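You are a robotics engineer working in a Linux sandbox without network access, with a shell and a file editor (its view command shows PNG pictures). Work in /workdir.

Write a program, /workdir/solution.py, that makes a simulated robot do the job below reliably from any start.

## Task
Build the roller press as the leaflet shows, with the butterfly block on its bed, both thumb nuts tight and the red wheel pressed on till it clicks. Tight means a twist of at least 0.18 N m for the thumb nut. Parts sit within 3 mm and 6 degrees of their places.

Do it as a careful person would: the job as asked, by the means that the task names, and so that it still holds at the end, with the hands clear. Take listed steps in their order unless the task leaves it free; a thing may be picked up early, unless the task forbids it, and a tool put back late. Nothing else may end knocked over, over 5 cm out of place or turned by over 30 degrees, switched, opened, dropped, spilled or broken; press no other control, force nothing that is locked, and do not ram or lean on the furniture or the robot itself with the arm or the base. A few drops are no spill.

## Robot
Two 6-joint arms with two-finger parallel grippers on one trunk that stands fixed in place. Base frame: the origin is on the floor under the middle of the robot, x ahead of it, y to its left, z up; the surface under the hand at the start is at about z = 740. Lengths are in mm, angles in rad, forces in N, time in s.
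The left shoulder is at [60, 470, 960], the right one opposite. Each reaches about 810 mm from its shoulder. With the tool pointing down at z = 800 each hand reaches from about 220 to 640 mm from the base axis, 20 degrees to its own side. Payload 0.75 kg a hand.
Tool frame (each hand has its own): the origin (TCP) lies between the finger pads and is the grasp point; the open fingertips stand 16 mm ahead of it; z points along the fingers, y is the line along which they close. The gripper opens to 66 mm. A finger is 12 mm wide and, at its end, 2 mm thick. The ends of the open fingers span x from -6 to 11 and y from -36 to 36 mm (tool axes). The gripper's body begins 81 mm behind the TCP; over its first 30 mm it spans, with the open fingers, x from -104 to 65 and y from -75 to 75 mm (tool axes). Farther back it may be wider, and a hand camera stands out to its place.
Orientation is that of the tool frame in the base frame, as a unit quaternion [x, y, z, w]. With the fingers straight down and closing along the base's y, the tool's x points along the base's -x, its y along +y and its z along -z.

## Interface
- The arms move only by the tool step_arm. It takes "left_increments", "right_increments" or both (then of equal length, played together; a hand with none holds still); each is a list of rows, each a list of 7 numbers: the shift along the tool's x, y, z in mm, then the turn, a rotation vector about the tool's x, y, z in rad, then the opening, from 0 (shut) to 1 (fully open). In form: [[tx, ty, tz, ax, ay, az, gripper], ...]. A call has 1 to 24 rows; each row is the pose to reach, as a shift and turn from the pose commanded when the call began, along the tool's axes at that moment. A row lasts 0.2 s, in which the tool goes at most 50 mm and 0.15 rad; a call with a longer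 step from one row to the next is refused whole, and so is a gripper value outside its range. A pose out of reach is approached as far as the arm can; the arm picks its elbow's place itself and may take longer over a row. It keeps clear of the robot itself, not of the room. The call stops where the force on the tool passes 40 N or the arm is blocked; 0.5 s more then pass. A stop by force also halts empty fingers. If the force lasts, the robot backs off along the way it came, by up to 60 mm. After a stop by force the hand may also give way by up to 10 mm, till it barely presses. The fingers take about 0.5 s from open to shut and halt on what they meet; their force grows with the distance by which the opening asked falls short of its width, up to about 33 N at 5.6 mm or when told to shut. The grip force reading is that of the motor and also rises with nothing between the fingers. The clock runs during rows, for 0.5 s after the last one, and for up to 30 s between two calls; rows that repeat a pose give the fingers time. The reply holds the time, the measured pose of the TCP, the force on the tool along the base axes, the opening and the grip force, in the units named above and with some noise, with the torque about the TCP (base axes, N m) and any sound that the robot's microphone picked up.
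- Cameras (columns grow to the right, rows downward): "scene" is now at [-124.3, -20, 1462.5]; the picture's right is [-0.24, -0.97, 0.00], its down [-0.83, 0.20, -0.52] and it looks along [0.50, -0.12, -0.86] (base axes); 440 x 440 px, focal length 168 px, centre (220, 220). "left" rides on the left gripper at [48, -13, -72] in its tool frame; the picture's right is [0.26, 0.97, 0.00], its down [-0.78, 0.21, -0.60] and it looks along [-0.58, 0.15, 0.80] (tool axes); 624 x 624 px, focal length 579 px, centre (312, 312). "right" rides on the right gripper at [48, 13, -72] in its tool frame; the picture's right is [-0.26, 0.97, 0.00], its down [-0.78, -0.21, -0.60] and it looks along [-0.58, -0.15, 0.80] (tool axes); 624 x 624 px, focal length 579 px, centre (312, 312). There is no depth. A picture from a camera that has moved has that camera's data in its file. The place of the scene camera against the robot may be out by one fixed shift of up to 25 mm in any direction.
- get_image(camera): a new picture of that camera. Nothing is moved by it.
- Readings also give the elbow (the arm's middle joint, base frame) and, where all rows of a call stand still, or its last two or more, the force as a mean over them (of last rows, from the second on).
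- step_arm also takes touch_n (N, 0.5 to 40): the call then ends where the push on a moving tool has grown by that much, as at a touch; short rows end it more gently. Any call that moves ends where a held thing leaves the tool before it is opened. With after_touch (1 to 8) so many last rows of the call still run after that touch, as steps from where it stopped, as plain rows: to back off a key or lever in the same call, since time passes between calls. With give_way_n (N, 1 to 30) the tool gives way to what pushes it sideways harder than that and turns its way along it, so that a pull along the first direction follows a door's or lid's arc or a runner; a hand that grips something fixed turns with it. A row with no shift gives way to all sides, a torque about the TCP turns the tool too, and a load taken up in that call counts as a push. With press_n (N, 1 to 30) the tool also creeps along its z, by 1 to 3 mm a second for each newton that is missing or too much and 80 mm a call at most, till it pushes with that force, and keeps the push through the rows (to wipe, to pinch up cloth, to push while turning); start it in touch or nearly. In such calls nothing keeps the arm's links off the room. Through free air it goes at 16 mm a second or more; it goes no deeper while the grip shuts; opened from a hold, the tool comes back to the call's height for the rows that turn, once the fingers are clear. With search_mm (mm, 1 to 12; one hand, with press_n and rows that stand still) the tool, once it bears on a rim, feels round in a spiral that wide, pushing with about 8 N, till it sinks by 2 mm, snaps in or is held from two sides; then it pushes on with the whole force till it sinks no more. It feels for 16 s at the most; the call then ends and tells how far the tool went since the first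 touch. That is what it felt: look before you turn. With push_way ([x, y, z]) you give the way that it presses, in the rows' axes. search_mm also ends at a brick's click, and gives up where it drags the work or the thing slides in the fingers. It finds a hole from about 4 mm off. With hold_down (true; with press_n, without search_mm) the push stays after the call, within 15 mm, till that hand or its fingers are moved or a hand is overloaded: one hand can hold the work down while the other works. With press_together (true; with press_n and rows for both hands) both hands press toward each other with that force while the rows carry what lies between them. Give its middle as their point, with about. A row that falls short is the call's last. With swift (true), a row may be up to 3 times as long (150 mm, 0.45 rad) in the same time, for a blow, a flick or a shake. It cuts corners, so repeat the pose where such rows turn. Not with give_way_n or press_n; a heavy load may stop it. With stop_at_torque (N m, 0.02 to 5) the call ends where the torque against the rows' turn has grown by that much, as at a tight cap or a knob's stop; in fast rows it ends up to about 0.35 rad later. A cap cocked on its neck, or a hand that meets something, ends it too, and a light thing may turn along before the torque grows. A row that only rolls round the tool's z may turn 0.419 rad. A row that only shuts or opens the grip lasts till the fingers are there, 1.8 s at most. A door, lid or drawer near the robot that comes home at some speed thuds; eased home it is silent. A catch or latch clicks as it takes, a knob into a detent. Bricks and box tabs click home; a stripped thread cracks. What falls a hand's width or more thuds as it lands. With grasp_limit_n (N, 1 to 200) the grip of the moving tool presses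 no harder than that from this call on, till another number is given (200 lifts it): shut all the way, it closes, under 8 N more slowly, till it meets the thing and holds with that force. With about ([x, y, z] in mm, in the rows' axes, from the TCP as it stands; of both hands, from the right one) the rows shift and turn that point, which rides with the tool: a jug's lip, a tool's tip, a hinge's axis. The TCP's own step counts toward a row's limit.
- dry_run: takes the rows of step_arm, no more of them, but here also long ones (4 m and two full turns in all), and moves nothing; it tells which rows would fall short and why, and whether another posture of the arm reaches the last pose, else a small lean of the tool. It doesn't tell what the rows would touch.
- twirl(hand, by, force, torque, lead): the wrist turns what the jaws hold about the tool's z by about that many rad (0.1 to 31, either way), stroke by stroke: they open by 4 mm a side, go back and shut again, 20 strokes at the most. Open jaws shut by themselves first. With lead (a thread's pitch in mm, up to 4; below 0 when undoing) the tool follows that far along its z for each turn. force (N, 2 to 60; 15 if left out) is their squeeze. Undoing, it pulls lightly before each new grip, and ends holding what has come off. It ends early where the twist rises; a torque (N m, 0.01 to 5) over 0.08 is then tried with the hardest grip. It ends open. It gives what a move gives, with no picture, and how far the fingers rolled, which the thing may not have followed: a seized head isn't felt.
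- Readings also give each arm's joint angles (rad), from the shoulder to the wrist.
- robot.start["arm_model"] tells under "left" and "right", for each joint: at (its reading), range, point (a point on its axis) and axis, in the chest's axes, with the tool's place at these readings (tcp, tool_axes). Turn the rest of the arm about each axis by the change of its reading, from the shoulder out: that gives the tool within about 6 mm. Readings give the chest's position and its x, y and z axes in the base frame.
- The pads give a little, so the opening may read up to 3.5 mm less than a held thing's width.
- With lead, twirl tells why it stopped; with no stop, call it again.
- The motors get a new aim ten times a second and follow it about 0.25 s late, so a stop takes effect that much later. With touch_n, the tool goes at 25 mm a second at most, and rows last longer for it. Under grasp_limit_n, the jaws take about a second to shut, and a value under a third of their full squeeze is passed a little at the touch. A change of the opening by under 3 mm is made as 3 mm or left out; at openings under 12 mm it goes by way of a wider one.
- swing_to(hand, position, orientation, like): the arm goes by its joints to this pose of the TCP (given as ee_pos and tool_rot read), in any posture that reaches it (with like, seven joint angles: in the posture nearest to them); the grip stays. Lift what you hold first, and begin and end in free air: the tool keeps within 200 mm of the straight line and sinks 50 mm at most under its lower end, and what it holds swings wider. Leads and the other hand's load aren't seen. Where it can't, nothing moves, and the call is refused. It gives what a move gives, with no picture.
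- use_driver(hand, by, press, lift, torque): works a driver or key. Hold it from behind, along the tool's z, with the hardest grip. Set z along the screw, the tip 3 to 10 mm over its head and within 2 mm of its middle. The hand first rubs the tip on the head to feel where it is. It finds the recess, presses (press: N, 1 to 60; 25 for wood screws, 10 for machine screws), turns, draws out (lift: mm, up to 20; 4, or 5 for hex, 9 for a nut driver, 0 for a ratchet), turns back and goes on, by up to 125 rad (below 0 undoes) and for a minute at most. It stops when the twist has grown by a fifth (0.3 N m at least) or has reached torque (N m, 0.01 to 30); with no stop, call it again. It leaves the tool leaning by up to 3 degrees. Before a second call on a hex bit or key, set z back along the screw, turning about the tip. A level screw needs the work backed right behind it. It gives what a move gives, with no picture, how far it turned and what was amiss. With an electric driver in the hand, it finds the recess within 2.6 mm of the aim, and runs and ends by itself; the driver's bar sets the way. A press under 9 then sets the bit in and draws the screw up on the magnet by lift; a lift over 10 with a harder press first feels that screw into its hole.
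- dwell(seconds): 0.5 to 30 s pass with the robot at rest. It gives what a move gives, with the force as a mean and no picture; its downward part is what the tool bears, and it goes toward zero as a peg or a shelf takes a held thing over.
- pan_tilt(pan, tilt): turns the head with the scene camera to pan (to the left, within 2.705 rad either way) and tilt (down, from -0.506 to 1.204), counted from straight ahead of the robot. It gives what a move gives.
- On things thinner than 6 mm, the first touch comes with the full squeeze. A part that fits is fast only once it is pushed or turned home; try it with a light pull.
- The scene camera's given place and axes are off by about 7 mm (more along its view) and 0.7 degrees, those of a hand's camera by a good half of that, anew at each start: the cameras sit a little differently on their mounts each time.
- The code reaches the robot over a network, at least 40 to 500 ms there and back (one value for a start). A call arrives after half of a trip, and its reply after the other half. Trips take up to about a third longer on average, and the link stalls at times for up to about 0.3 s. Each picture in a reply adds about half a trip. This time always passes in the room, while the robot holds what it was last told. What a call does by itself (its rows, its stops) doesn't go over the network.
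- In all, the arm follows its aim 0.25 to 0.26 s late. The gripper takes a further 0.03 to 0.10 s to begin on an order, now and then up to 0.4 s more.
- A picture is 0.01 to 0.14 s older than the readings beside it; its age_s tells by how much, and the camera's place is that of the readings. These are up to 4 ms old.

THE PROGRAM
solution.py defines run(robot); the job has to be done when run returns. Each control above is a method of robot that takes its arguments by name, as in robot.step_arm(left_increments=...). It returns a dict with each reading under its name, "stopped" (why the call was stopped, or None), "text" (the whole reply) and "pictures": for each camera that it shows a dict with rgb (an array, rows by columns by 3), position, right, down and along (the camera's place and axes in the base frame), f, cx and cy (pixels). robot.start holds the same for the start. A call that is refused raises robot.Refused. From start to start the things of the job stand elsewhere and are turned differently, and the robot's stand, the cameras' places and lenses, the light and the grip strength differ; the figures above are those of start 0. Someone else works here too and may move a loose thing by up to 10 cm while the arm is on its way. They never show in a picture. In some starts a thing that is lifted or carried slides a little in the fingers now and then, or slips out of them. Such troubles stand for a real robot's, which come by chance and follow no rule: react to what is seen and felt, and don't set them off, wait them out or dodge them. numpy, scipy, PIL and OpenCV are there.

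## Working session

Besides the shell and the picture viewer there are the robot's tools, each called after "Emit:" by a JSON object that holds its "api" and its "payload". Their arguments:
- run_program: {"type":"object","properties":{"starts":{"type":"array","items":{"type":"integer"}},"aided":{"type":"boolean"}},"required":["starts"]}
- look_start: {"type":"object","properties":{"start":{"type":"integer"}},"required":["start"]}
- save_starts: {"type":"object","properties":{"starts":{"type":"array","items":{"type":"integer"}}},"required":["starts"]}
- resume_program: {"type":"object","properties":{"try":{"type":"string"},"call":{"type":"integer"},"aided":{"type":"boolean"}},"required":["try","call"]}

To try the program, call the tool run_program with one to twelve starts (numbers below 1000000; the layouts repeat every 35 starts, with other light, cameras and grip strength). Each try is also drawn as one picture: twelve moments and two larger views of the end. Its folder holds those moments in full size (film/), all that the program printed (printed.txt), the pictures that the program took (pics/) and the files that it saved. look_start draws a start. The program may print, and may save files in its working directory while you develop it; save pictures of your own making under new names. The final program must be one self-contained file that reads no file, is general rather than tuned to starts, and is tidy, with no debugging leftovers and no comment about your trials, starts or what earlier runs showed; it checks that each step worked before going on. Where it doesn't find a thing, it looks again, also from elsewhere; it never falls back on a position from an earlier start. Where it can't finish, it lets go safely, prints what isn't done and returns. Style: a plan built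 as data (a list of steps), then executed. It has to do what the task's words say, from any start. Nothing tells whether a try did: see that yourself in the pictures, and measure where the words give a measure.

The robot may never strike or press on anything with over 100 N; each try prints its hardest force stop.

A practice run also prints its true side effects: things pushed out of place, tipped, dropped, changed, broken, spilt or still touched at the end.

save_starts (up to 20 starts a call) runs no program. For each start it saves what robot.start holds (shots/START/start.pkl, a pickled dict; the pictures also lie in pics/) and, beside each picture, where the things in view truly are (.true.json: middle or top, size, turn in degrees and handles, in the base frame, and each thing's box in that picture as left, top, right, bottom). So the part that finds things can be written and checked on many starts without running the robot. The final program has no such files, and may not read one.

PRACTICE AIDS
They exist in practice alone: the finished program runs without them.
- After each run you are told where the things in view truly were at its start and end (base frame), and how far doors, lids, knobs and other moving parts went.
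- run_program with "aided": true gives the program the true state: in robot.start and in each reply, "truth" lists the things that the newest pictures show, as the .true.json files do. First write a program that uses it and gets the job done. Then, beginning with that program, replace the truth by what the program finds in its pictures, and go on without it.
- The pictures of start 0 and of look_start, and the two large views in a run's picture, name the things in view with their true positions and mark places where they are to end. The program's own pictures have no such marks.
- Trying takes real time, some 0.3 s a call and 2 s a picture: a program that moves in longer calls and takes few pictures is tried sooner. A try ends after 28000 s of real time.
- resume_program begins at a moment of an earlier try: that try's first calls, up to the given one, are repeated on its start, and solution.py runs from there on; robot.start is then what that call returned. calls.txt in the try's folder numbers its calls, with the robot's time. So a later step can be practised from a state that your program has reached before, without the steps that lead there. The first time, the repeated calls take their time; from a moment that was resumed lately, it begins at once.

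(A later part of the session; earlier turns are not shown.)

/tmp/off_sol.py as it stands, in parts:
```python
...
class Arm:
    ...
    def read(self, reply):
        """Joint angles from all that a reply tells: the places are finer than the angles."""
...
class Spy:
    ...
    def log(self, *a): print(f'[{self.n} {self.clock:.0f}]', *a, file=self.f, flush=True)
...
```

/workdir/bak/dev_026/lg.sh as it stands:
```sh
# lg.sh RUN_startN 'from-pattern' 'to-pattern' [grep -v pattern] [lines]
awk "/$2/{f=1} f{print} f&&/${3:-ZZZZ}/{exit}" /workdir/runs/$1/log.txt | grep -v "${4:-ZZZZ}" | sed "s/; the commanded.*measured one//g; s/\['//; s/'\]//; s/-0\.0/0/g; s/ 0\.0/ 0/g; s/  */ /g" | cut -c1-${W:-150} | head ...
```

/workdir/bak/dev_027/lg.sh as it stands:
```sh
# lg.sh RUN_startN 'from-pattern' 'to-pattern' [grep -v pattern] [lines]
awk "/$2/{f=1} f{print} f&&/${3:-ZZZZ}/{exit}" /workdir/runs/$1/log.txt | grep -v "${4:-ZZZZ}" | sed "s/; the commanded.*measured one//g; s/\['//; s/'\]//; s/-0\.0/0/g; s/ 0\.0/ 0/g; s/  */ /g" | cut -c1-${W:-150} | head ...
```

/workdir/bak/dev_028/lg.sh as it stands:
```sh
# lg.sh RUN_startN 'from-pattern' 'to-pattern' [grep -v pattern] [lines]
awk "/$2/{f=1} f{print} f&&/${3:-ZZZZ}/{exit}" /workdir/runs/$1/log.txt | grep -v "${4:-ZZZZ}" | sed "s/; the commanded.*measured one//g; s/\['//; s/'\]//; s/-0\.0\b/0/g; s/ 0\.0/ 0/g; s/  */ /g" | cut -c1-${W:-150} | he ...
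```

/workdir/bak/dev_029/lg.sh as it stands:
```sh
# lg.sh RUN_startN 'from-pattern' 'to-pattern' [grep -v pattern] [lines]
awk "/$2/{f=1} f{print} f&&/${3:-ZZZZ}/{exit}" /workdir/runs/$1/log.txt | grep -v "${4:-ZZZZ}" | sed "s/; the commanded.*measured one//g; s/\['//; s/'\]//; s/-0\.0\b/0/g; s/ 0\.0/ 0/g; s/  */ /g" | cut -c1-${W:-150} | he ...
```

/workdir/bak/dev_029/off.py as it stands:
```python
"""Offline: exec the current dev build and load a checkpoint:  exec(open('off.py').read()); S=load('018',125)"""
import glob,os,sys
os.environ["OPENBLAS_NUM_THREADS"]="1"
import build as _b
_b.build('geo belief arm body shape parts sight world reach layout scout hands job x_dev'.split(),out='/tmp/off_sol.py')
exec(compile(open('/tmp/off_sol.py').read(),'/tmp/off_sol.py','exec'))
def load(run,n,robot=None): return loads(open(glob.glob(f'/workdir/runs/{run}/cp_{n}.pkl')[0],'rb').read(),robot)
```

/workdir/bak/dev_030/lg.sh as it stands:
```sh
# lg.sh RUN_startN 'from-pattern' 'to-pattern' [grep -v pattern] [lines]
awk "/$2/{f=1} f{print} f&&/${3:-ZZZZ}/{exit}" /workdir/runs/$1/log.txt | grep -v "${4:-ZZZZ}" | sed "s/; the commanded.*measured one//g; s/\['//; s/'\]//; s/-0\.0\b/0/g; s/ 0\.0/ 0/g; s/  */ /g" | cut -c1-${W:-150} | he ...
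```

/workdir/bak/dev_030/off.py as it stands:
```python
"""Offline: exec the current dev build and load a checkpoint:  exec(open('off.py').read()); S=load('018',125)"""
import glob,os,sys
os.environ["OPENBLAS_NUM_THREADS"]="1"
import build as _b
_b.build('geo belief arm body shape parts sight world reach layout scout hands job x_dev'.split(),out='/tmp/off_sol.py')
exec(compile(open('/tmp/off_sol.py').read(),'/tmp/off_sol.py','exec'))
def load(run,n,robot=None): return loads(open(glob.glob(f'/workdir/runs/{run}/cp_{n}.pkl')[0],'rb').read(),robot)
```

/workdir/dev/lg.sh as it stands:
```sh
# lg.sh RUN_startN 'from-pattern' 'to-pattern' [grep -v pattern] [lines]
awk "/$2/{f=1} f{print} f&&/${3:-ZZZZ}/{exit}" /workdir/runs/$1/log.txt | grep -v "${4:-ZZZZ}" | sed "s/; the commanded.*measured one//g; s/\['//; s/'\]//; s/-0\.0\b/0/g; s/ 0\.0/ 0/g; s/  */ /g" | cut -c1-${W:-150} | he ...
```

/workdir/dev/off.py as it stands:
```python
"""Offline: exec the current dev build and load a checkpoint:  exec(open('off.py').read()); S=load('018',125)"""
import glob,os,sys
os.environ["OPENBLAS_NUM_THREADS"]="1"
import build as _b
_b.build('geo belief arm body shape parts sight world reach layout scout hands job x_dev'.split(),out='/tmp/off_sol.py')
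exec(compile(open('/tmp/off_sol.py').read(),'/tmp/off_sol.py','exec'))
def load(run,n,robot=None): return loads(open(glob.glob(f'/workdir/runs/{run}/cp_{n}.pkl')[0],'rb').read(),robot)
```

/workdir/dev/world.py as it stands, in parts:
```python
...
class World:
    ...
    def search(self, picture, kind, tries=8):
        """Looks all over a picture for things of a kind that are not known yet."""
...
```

```bash
cd /workdir/dev; python3 - <<'E'
import re
for s in (35,37,45,46,49,52,55,61):
    print('==',s); line=''
    for l in open(f'/workdir/runs/030_start{s}/log.txt'):
        if re.search(r'STEP 1[34]',l): 
            if line: print(line[-420:] if len(line)<420 else line[:30]+' ...'+line[-330:])
            line=l.split(']')[0][1:]+' '+l.split()[3]+': '
        if 'STEP 15' in l: print(line[-420:]); break
        m=re.search(r'roll \S+ q \S+ tw (\S+) w \S+ F .*\| (\S+) (\S+) (\S+)',l)
        if m: line+=f'{-100*float(m[1]):.0f} '; last=(float(m[2])**2+float(m[3])**2)**.5,float(m[4])
        if 'stroke' in l: line+=f'(r{last[0]:.0f} z{last[1]:.0f})| '
        if 'TROUBLE' in l: line+='TROUBLE '+l.split('TROUBLE')[1][:30]
        if 'DONE thumb' in l: line+='DONE '+l.split('off')[1].strip()
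E
```

```text
== 35
TROUBLE  the bearing lies otherwise thTROUBLE  the bearing lies otherwise thTROUBLE  the bearing lies otherwise thTROUBLE  the bearing lies otherwise thTROUBLE  the bearing has slid in the fTROUBLE  a pose is out of reach
TROUBLE  stopped in row 5 (right hand)TROUBLE  stopped in row 5 (right hand)TROUBLE  no way to grip the top roller
836 1513 13: 5 3 3 2 0 (r2 z20)| 5 7 1 5 2 (r1 z14)| 8 6 3 2 4 (r1 z15)| 8 3 2 2 6 (r1 z14)| 6 -1 5 1 2 (r0 z11)| 4 1 3 2 6 (r1 z14)| DONE 0.2 -0.2 1.3 0.3 -0.5 -0.0
974 1729 14: 4 4 -0 5 7 (r0 z17)| 9 3 7 1 2 6 (r1 z14)| 7 3 -1 -0 6 (r1 z13)| 9 7 1 4 4 (r1 z11)| 8 8 1 7 8 (r1 z10)| 2 4 -3 -1 5 (r1 z10)| -1 2 2 1 0 3 2 10 29 (r0 z8)| DONE -0.2 -0.2 0.2 0.2 -0.5 0.1
1136 1971 13: 1 3 -1 3 9 10 21 22 37 30 24 41 (r1 z7)| 29 20 19 23 21 26 28 17 22 20 28 42 10 37 (r3 z6)| 29 10 31 (r1 z8)| DONE -0.0 0.0 0.2 0.0 -0.2 0.1
1227 2101 14: 23 20 36 23 42 12 40 (r5 z7)| 16 30 22 23 29 15 34 16 36 11 30 10 17 21 26 28 33 29 33 (r1 z6)| DONE -0.4 -0.5 0.1 0.1 -0.1 0.4
== 37
TROUBLE  the bed is not where it was

937 1491 13: 8 5 2 3 4 (r2 z15)| 4 7 1 5 2 (r1 z17)| 8 5 4 6 7 (r1 z16)| 6 2 2 4 4 (r2 z14)| 7 2 6 3 5 (r3 z15)| 7 2 6 7 2 (r3 z13)| DONE -0.1 -0.3 1.1 -0.1 -0.2 0.2
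1081 1708 14: 6 4 5 2 6 (r1 z17)| -2 4 2 3 1 (r1 z16)| 6 0 4 0 -2 (r1 z14)| -1 4 5 7 3 (r1 z14)| 2 -0 4 4 6 (r0 z12)| 4 -3 8 2 4 (r1 z12)| 3 9 5 4 5 4 4 5 35 (r2 z11)| DONE 0.3 -0.6 0.4 -0.4 -0.6 -0.1
1256 1968 13: 8 6 1 1 3 13 10 16 13 29 31 39 34 (r0 z11)| DONE 0.5 0.2 0.3 -0.8 -0.2 0.3
1297 2030 14: 13 34 16 35 (r4 z9)| 17 36 20 41 (r1 z11)| 22 36 13 34 19 32 12 32 2 27 18 26 29 28 40 (r2 z9)| DONE -0.1 -0.5 0.5 -0.7 0.2 -0.3
== 45
TROUBLE  the bearing is not where it w
727 1238 13: 4 4 2 1 4 (r1 z18)| 5 0 8 6 3 (r1 z10)| 4 -0 -1 3 0 (r0 z15)| 3 -1 4 2 6 (r1 z11)| 7 3 4 2 4 (r1 z9)| 9 2 8 3 4 (r0 z10)| DONE -0.1 0.0 1.1 -0.1 0.5 -0.1
865 1457 14: 2 3 3 5 5 (r1 z18)| 6 7 2 1 2 (r1 z15)| 8 4 1 10 6 (r0 z14)| 4 8 7 6 6 (r1 z13)| 2 5 6 8 6 (r0 z12)| 6 5 8 5 6 (r2 z11)| 7 5 2 10 1 4 4 7 28 (r1 z10)| DONE -0.0 -0.2 0.2 -0.1 0.0 0.4
1016 1694 13: 6 9 7 4 5 9 16 28 35 40 (r1 z9)| DONE 0.3 -0.1 0.0 -0.0 0.0 -0.1
1054 1751 14: 14 36 19 34 30 25 30 21 38 17 45 20 (r8 z8)| 38 26 14 (r9 z10)| 36 17 33 (r1 z11)| 33 19 38 (r5 z9)| DONE -0.2 0.0 0.2 0.1 0.2 0.4
== 46
TROUBLE  the top roller does not sit r
678 1018 13: 6 6 4 -1 4 (r1 z16)| 8 2 3 3 4 (r1 z13)| 9 7 4 3 2 (r1 z14)| 6 2 6 4 1 (r2 z14)| 3 2 6 4 8 (r2 z14)| 4 3 2 4 5 (r1 z10)| DONE 0.1 -0.6 0.9 -0.4 -0.1 0.0
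818 1224 14: -1 0 3 3 4 (r0 z19)| 5 6 1 3 5 (r0 z16)| 4 3 -1 -0 11 (r1 z13)| 12 5 5 4 4 3 5 (r1 z14)| 10 2 10 4 6 (r1 z13)| 1 1 1 2 5 (r1 z13)| 3 2 2 5 -1 2 3 2 11 46 (r2 z12)| DONE -0.0 -0.5 0.0 -0.5 0.1 -0.0
975 1442 13: 6 6 5 2 3 1 28 28 (r6 z6)| 27 32 38 40 (r3 z8)| DONE 0.2 0.1 0.1 0.3 -0.5 -0.1
1031 1515 14: 11 32 16 (r11 z10)| 15 32 22 (r4 z10)| 8 26 30 31 20 38 15 46 13 37 12 39 (r3 z8)| 8 21 12 (r6 z8)| 11 20 39 (r5 z10)| 11 25 16 (r6 z10)| 13 28 19 (r2 z9)| DONE -0.2 -0.0 0.0 0.0 0.5 -0.2
== 49
712 1223 13: 5 5 1 1 8 (r1 z16)| 6 3 1 0 6 (r1 z18)| 3 3 5 2 0 (r2 z18)| 6 2 2 3 6 (r0 z14)| 7 0 6 4 5 (r0 z13)| 5 4 1 2 9 (r1 z12)| DONE 0.0 -0.6 1.1 0.2 -0.4 -0.2
854 1446 14: 5 -1 1 2 5 (r1 z16)| 5 8 9 3 -1 (r1 z16)| -1 1 -4 4 4 (r1 z17)| 6 -1 1 -1 6 (r2 z16)| 3 2 3 3 5 (r2 z16)| 7 3 2 4 6 (r1 z15)| 10 9 2 7 2 1 2 4 9 46 (r1 z11)| DONE -0.2 -0.3 0.2 -0.2 0.0 0.3
1014 1677 13: 6 3 6 11 6 16 18 18 25 23 28 35 44 (r1 z8)| DONE 0.2 -0.6 -0.2 -0.1 -0.0 -0.2
1056 1739 14: 33 13 1 (r9 z9)| TROUBLE  stopped in row 4 (right hand)
1096 1814 14: 28 21 42 20 44 12 33 12 32 1 27 17 22 23 25 34 48 (r1 z10)| DONE -0.2 -0.2 0.2 0.0 0.2 0.4
== 52
TROUBLE  the arm fell short of its posTROUBLE  the top roller does not sit r
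702 1242 13: 8 4 4 3 5 (r1 z18)| 4 3 4 5 2 (r1 z16)| 6 2 0 6 4 (r0 z13)| 5 0 1 2 5 (r1 z13)| 4 3 2 6 4 (r0 z10)| 5 8 4 0 6 (r1 z11)| DONE 0.1 -0.2 0.8 0.1 -0.3 0.1
832 1449 14: 2 3 7 5 5 (r1 z15)| 2 1 -1 1 -2 (r1 z16)| 4 3 4 3 3 (r0 z13)| 4 5 4 1 10 (r0 z13)| 6 4 1 3 4 (r1 z11)| 3 6 4 6 5 (r0 z12)| 6 6 4 8 -0 6 2 7 22 (r1 z10)| DONE 0.0 -0.1 0.2 -0.1 -0.2 -0.2
988 1688 13: 2 0 -1 4 2 11 15 22 27 39 39 (r1 z10)| DONE -0.0 0.2 0.2 -0.1 0.3 -0.0
1027 1745 14: 35 32 15 (r11 z8)| 29 7 -2 (r9 z10)| 26 30 33 (r3 z10)| 29 32 -5 (r8 z10)| 32 12 -2 (r9 z11)| 25 34 32 (r2 z10)| DONE -0.1 -0.1 0.2 0.4 -0.2 -0.0
== 55
675 1104 13: 4 7 -1 1 1 (r3 z16)| 10 0 4 -1 3 (r2 z15)| 5 1 2 2 5 (r1 z12)| 7 4 9 6 7 (r0 z12)| 12 6 -1 3 2 (r1 z12)| 7 6 2 6 8 (r3 z11)| DONE 0.1 -0.3 1.2 0.1 -0.0 0.7
805 1291 14: 4 5 4 2 5 (r1 z14)| 5 3 6 2 6 (r1 z15)| 6 7 -0 4 4 (r1 z12)| 2 8 6 3 5 (r0 z12)| 5 5 4 4 5 (r0 z10)| 5 0 4 4 6 (r0 z10)| 7 3 5 5 -2 2 2 4 35 (r2 z10)| DONE 0.1 -0.3 0.2 -0.5 -0.2 0.5
958 1516 13: 0 6 5 -0 -0 13 18 18 19 31 40 37 (r0 z9)| DONE 0.3 -0.1 0.2 -0.1 0.5 1.0
997 1568 14: 29 11 13 (r4 z7)| 11 17 13 (r7 z8)| 34 16 TROUBLE  stopped in row 2 (left hand):
1068 1670 14: 15 32 9 31 (r2 z10)| 22 31 17 38 (r2 z9)| 21 30 23 29 (r2 z8)| 19 29 15 (r1 z8)| 20 29 18 40 (r3 z9)| 21 31 30 (r4 z10)| DONE -0.3 -0.0 0.7 -0.1 0.4 0.6
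== 61
TROUBLE  the bearing lies otherwise thTROUBLE  the bearing is not where it wTROUBLE  a pose is out of the left armTROUBLE  the arm fell short of its posTROUBLE  the pressure block does not s
786 1402 13: -0 0 2 3 1 (r0 z15)| 4 3 3 6 4 (r1 z16)| 7 6 5 4 3 (r1 z14)| 1 -1 6 4 6 (r1 z15)| 4 4 1 4 7 (r1 z12)| 5 2 5 6 4 (r1 z12)| DONE -0.1 -0.3 1.3 0.3 -0.1 0.2
918 1605 14: 8 6 -1 6 4 (r1 z16)| 4 -2 4 -1 6 (r1 z16)| 6 2 6 12 8 (r3 z13)| 6 3 1 6 3 (r0 z13)| 4 4 0 3 -2 (r0 z12)| 8 0 5 3 6 (r2 z12)| 5 5 1 0 21 (r1 z11)| 14 48 (r4 z11)| DONE -0.1 1.3 0.8 -0.4 -0.1 0.2
1080 1837 13: 7 5 6 9 11 14 15 19 29 35 47 (r1 z10)| DONE -0.0 0.6 0.3 -0.1 0.2 0.3
1119 1892 14: 45 17 40 (r3 z10)| 17 51 8 38 (r3 z10)| 16 38 13 38 8 29 6 29 18 22 25 21 33 25 39 12 37 16 34 (r1 z9)| DONE -0.3 0.4 0.6 -0.2 -0.2 1.1
```

```bash
cd /workdir/dev; W=140 sh lg.sh 030_start35 'STEP 2' 'STEP 4' 'CHECKPOINT\|see . base' 70; echo; W=150 sh lg.sh 030_start35 'STEP 10' 'STEP 12' 'CHECKPOINT\|press e' 60 | grep -A12 -B8 "no way"
```

```text
[195 400] STEP 2 bearing
[195 400] take left bearing lean 10 w 21 383.4 155.1 739.6 -17.3 6.8 26.9
[199 413] exam bearing e71 p79 s100 u0 383.2 163.4 745.5 0.7 -0.3 27.2
[199 413] TROUBLE the bearing lies otherwise than it seemed
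[200 415] STEP 2 bearing
[200 415] take left bearing lean 1 w 21 383.2 163.4 745.5 0.7 -0.3 27.2
[203 425] exam bearing e67 p79 s100 u12 383.4 163.3 745.2 -0.1 0.1 27.3
[205 428] see l beari e65 p85 s100 u6 383.4 163.2 745.4 -0.3 0.3 27.3
[208 432] took 20.5 1.3 0.1 0.7 0.1 0.2 0.2
[210 434] see l beari e64 p93 s81 u1 383.8 162.0 766.8 1.3 -0.2 -152.9
[214 444] see l beari e61 p99 s81 u0 327.6 80.0 762.7 0.1 0 0.2
[215 447] release 328.4 79.0 740.2 -0.3 -0.3 0.2 F 0.4 0.8 9.9 w 20.5
[220 454] exam bearing e70 p93 s100 u1 328.2 78.2 739.4 0.9 0.6 0
[220 454] take right bearing lean 21 w 21 328.2 78.2 739.4 0.9 0.6 0
[226 474] exam bearing e76 p91 s100 u7 328.4 78.5 739.0 0.5 0.1 0
[228 477] see r beari e73 p94 s100 u4 328.5 78.5 739.0 0.4 0 0.1
[231 481] took 20.5 -0.6 1.0 0.6 -0.1 -0.2 0.2
[233 483] see r beari e77 p97 s79 u1 328.2 80.1 759.7 0.1 -0.3 0.2
[237 492] see r beari e73 p91 s79 u0 off 0.5 -0.1 88.9 0.2 -0.1 0
[241 499] attend eyes 2 q 0.8 1.0 0.6 0.4 1.8 1.0
[242 501] bring 81 off 0.7 0.2 81.6 0.2 0 0.2 F 11.9 11.7 -0.8 w 20.5
[245 504] adv off -0.7 0.7 65.7 0.3 0.3 0.5 F -7.3 -7.8 0.2 w 20.5
[247 504] ENTERED bearing 0 0 0
[248 509] bring -0.5 off -0.3 0 -0.3 0.2 0 0.2 F 2.8 3.5 4.5 w 20.5
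[250 509] release off -0.3 -0.2 0.7 0.4 0.1 -0.2 F 2.8 3.5 4.5 w 20.5
[256 516] DONE bearing off -0.8 -0.2 0.7 0.2 1.2 -0.2
[256 516] STEP 3 bearing
[256 516] take left bearing lean 45 w 21 362.7 292.5 764.8 -174.7 0.1 40.9
[260 532] exam bearing e71 p80 s100 u2 363.7 289.8 764.7 179.6 0.8 41.0
[262 535] see l beari e62 p82 s100 u3 363.7 290.5 765.0 179.8 0.9 41.0
[265 539] took 20.5 -1.1 0 0.3 -0.4 0.1 0
[267 541] see l beari e65 p78 s81 u2 362.9 290.9 787.7 -179.5 0.3 -138.7
[271 553] see l beari e61 p91 s81 u1 327.0 250.5 775.6 90.1 -0.1 -0.7
[272 556] release 326.3 249.2 753.1 90.0 -0.1 -0.1 F -6.0 4.4 11.9 w 20.5
[277 563] exam bearing e58 p94 s100 u1 326.8 247.5 752.0 90.0 0.5 0
[277 563] take left bearing lean 50 w 21 326.8 247.5 752.0 90.0 0.5 0
[284 587] exam bearing e54 p92 s100 u4 326.8 240.7 760.6 176.1 -0.3 -178.9
[284 587] TROUBLE the bearing lies otherwise than it seemed
[285 589] STEP 3 bearing
[285 589] take left bearing lean 46 w 21 326.8 240.7 760.6 176.1 -0.3 -178.9
[289 605] exam bearing e64 p82 s100 u1 325.8 247.6 753.0 89.8 0.3 0.9
[289 605] TROUBLE the bearing lies otherwise than it seemed
[290 607] STEP 3 bearing
[290 607] take left bearing lean 40 w 21 325.8 247.6 753.0 89.8 0.3 0.9
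[294 620] exam bearing e72 p87 s100 u1 327.4 230.9 752.1 91.6 1.0 -179.9
[294 620] TROUBLE the bearing lies otherwise than it seemed
[295 622] STEP 3 bearing
[295 622] take left bearing lean 42 w 21 327.4 230.9 752.1 91.6 1.0 -179.9
[299 633] exam bearing e62 p96 s100 u15 327.7 229.6 753.5 91.3 0.6 -179.9
[301 635] see l beari e54 p93 s100 u8 327.7 229.5 753.7 91.3 0.4 -179.7
[304 640] took 20.5 0 1.4 -0.6 -0.4 -0.1 -0.3
[306 641] see l beari e64 p93 s82 u2 326.4 228.9 774.1 89.4 -0.4 179.9
[310 652] SLID 0.23->0.71
[310 652] see l beari e71 p92 s79 u8 325.6 66.3 756.2 -12.7 1.9 -2.0
[310 652] TROUBLE the bearing has slid in the fingers
[311 654] STEP 3 bearing
[315 663] see l beari e63 p91 s81 u0 326.5 120.0 761.9 0.3 -0.1 140.3
[316 666] release 327.2 118.9 740.1 0.2 0.1 140.2 F -4.9 4.6 6.9 w 20.1
[321 672] exam bearing e75 p81 s100 u0 327.1 118.4 739.3 0.9 0.3 140.0
[321 672] take right bearing lean 29 w 21 327.1 118.4 739.3 0.9 0.3 140.0
[325 685] exam bearing e68 p93 s100 u2 327.3 118.7 739.4 0.7 0.2 139.9
[327 688] see r beari e66 p94 s100 u4 327.2 118.9 739.3 0.5 -0.1 139.9
[330 692] took 20.5 0.3 0.3 0.4 -0.3 -0.1 0.4
[332 694] see r beari e69 p96 s81 u1 327.1 117.6 759.8 0.1 -0.2 140.3
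[336 703] see r beari e70 p99 s79 u3 off -0.2 1.8 84.9 1.0 0 0
[340 711] attend eyes 2 q 1.0 0.4 1.8 -0.6 0.9 1.6
[341 713] bring 81 off -0.6 1.2 79.0 0.3 0.3 0.2 F 0.8 0.8 2.0 w 20.1
[344 715] adv off -0.6 0 68.5 0.3 0 0.3 F 0.9 1.0 1.4 w 20.1
[346 715] ENTERED bearing 0 0 0
[347 721] bring -0.5 off -0.5 0.3 -0.3 0.1 0 0.2 F -0.5 -0.4 4.6 w 20.1
```

```bash
cd /workdir/dev; grep -E "^(260|277|299|321) " ../runs/030_start35/truth.txt | grep -o "('brass bearing[^)]*)" ; head -c 1500 ../runs/030_start35/truth.txt | grep -o "('brass bearing[^)]*)"; cat > /tmp/t.py <<'E'
exec(open('rp.py').read())
ims=[]
for c in (260,262,277,284,289,294,299,321):
    im=np.array(Image.open(f'/workdir/runs/030_start35/o{c:04d}.jpg')).astype(int)
    m=(im[...,0]>200)&(im[...,2]>200)&(im[...,1]<90); ys,xs=np.nonzero(m)
    cy,cx=[int(np.clip(np.median(v),160,776)) for v in (ys,xs)]
    ims.append(cv2.resize(im[cy-160:cy+160,cx-160:cx+160].astype(np.uint8),(390,390)))
Image.fromarray(np.vstack([np.hstack(ims[:4]),np.hstack(ims[4:])])).save('/tmp/a.png')
E
python3 - < /tmp/t.py
```

```text
('brass bearing', [381.0, 167.0, 756.0], 28.0, 0)
('brass bearing', [360.0, 295.0, 756.0], 41.0, 0)
('brass bearing', [381.0, 167.0, 756.0], 28.0, 0)
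('brass bearing', [360.0, 295.0, 756.0], 41.0, 0)
```

View /tmp/a.png

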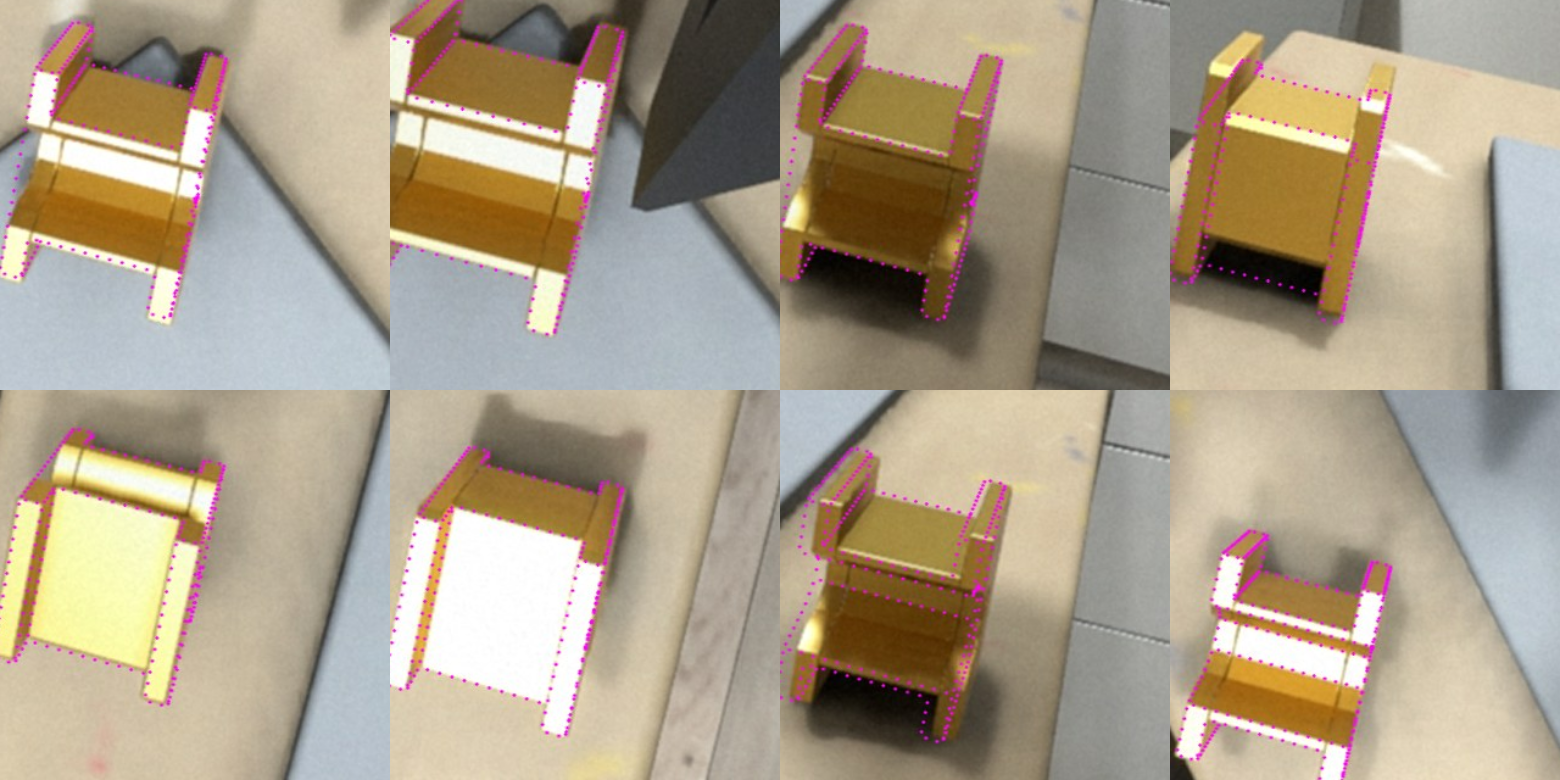

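```bash
cd /workdir/dev && wc -l *.py | tail -40
```

```text
    38 dv.py
     6 ed.py
    20 fakeworld.py
    16 feas.py
    66 flow.py
    22 gather.py
    93 geo.py
   137 hands.py
   429 job.py
    22 kin.py
   126 layout.py
    24 main.py
     9 mk.py
     7 off.py
   186 parts.py
    30 parts0.py
     8 plan_view.py
   260 reach.py
    56 rep.py
    38 rp.py
   153 scout.py
    13 sh.py
   118 shape.py
    14 sheet.py
   245 sight.py
    21 small.py
    27 sum.py
    38 tdet.py
     9 tr.py
    14 truth.py
   128 vis0.py
   344 world.py
    65 x_dev.py
    15 x_joint.py
    25 x_noise.py
    21 x_rep.py
    55 x_spy.py
    43 x_survey.py
    13 x_try.py
  3390 total
```

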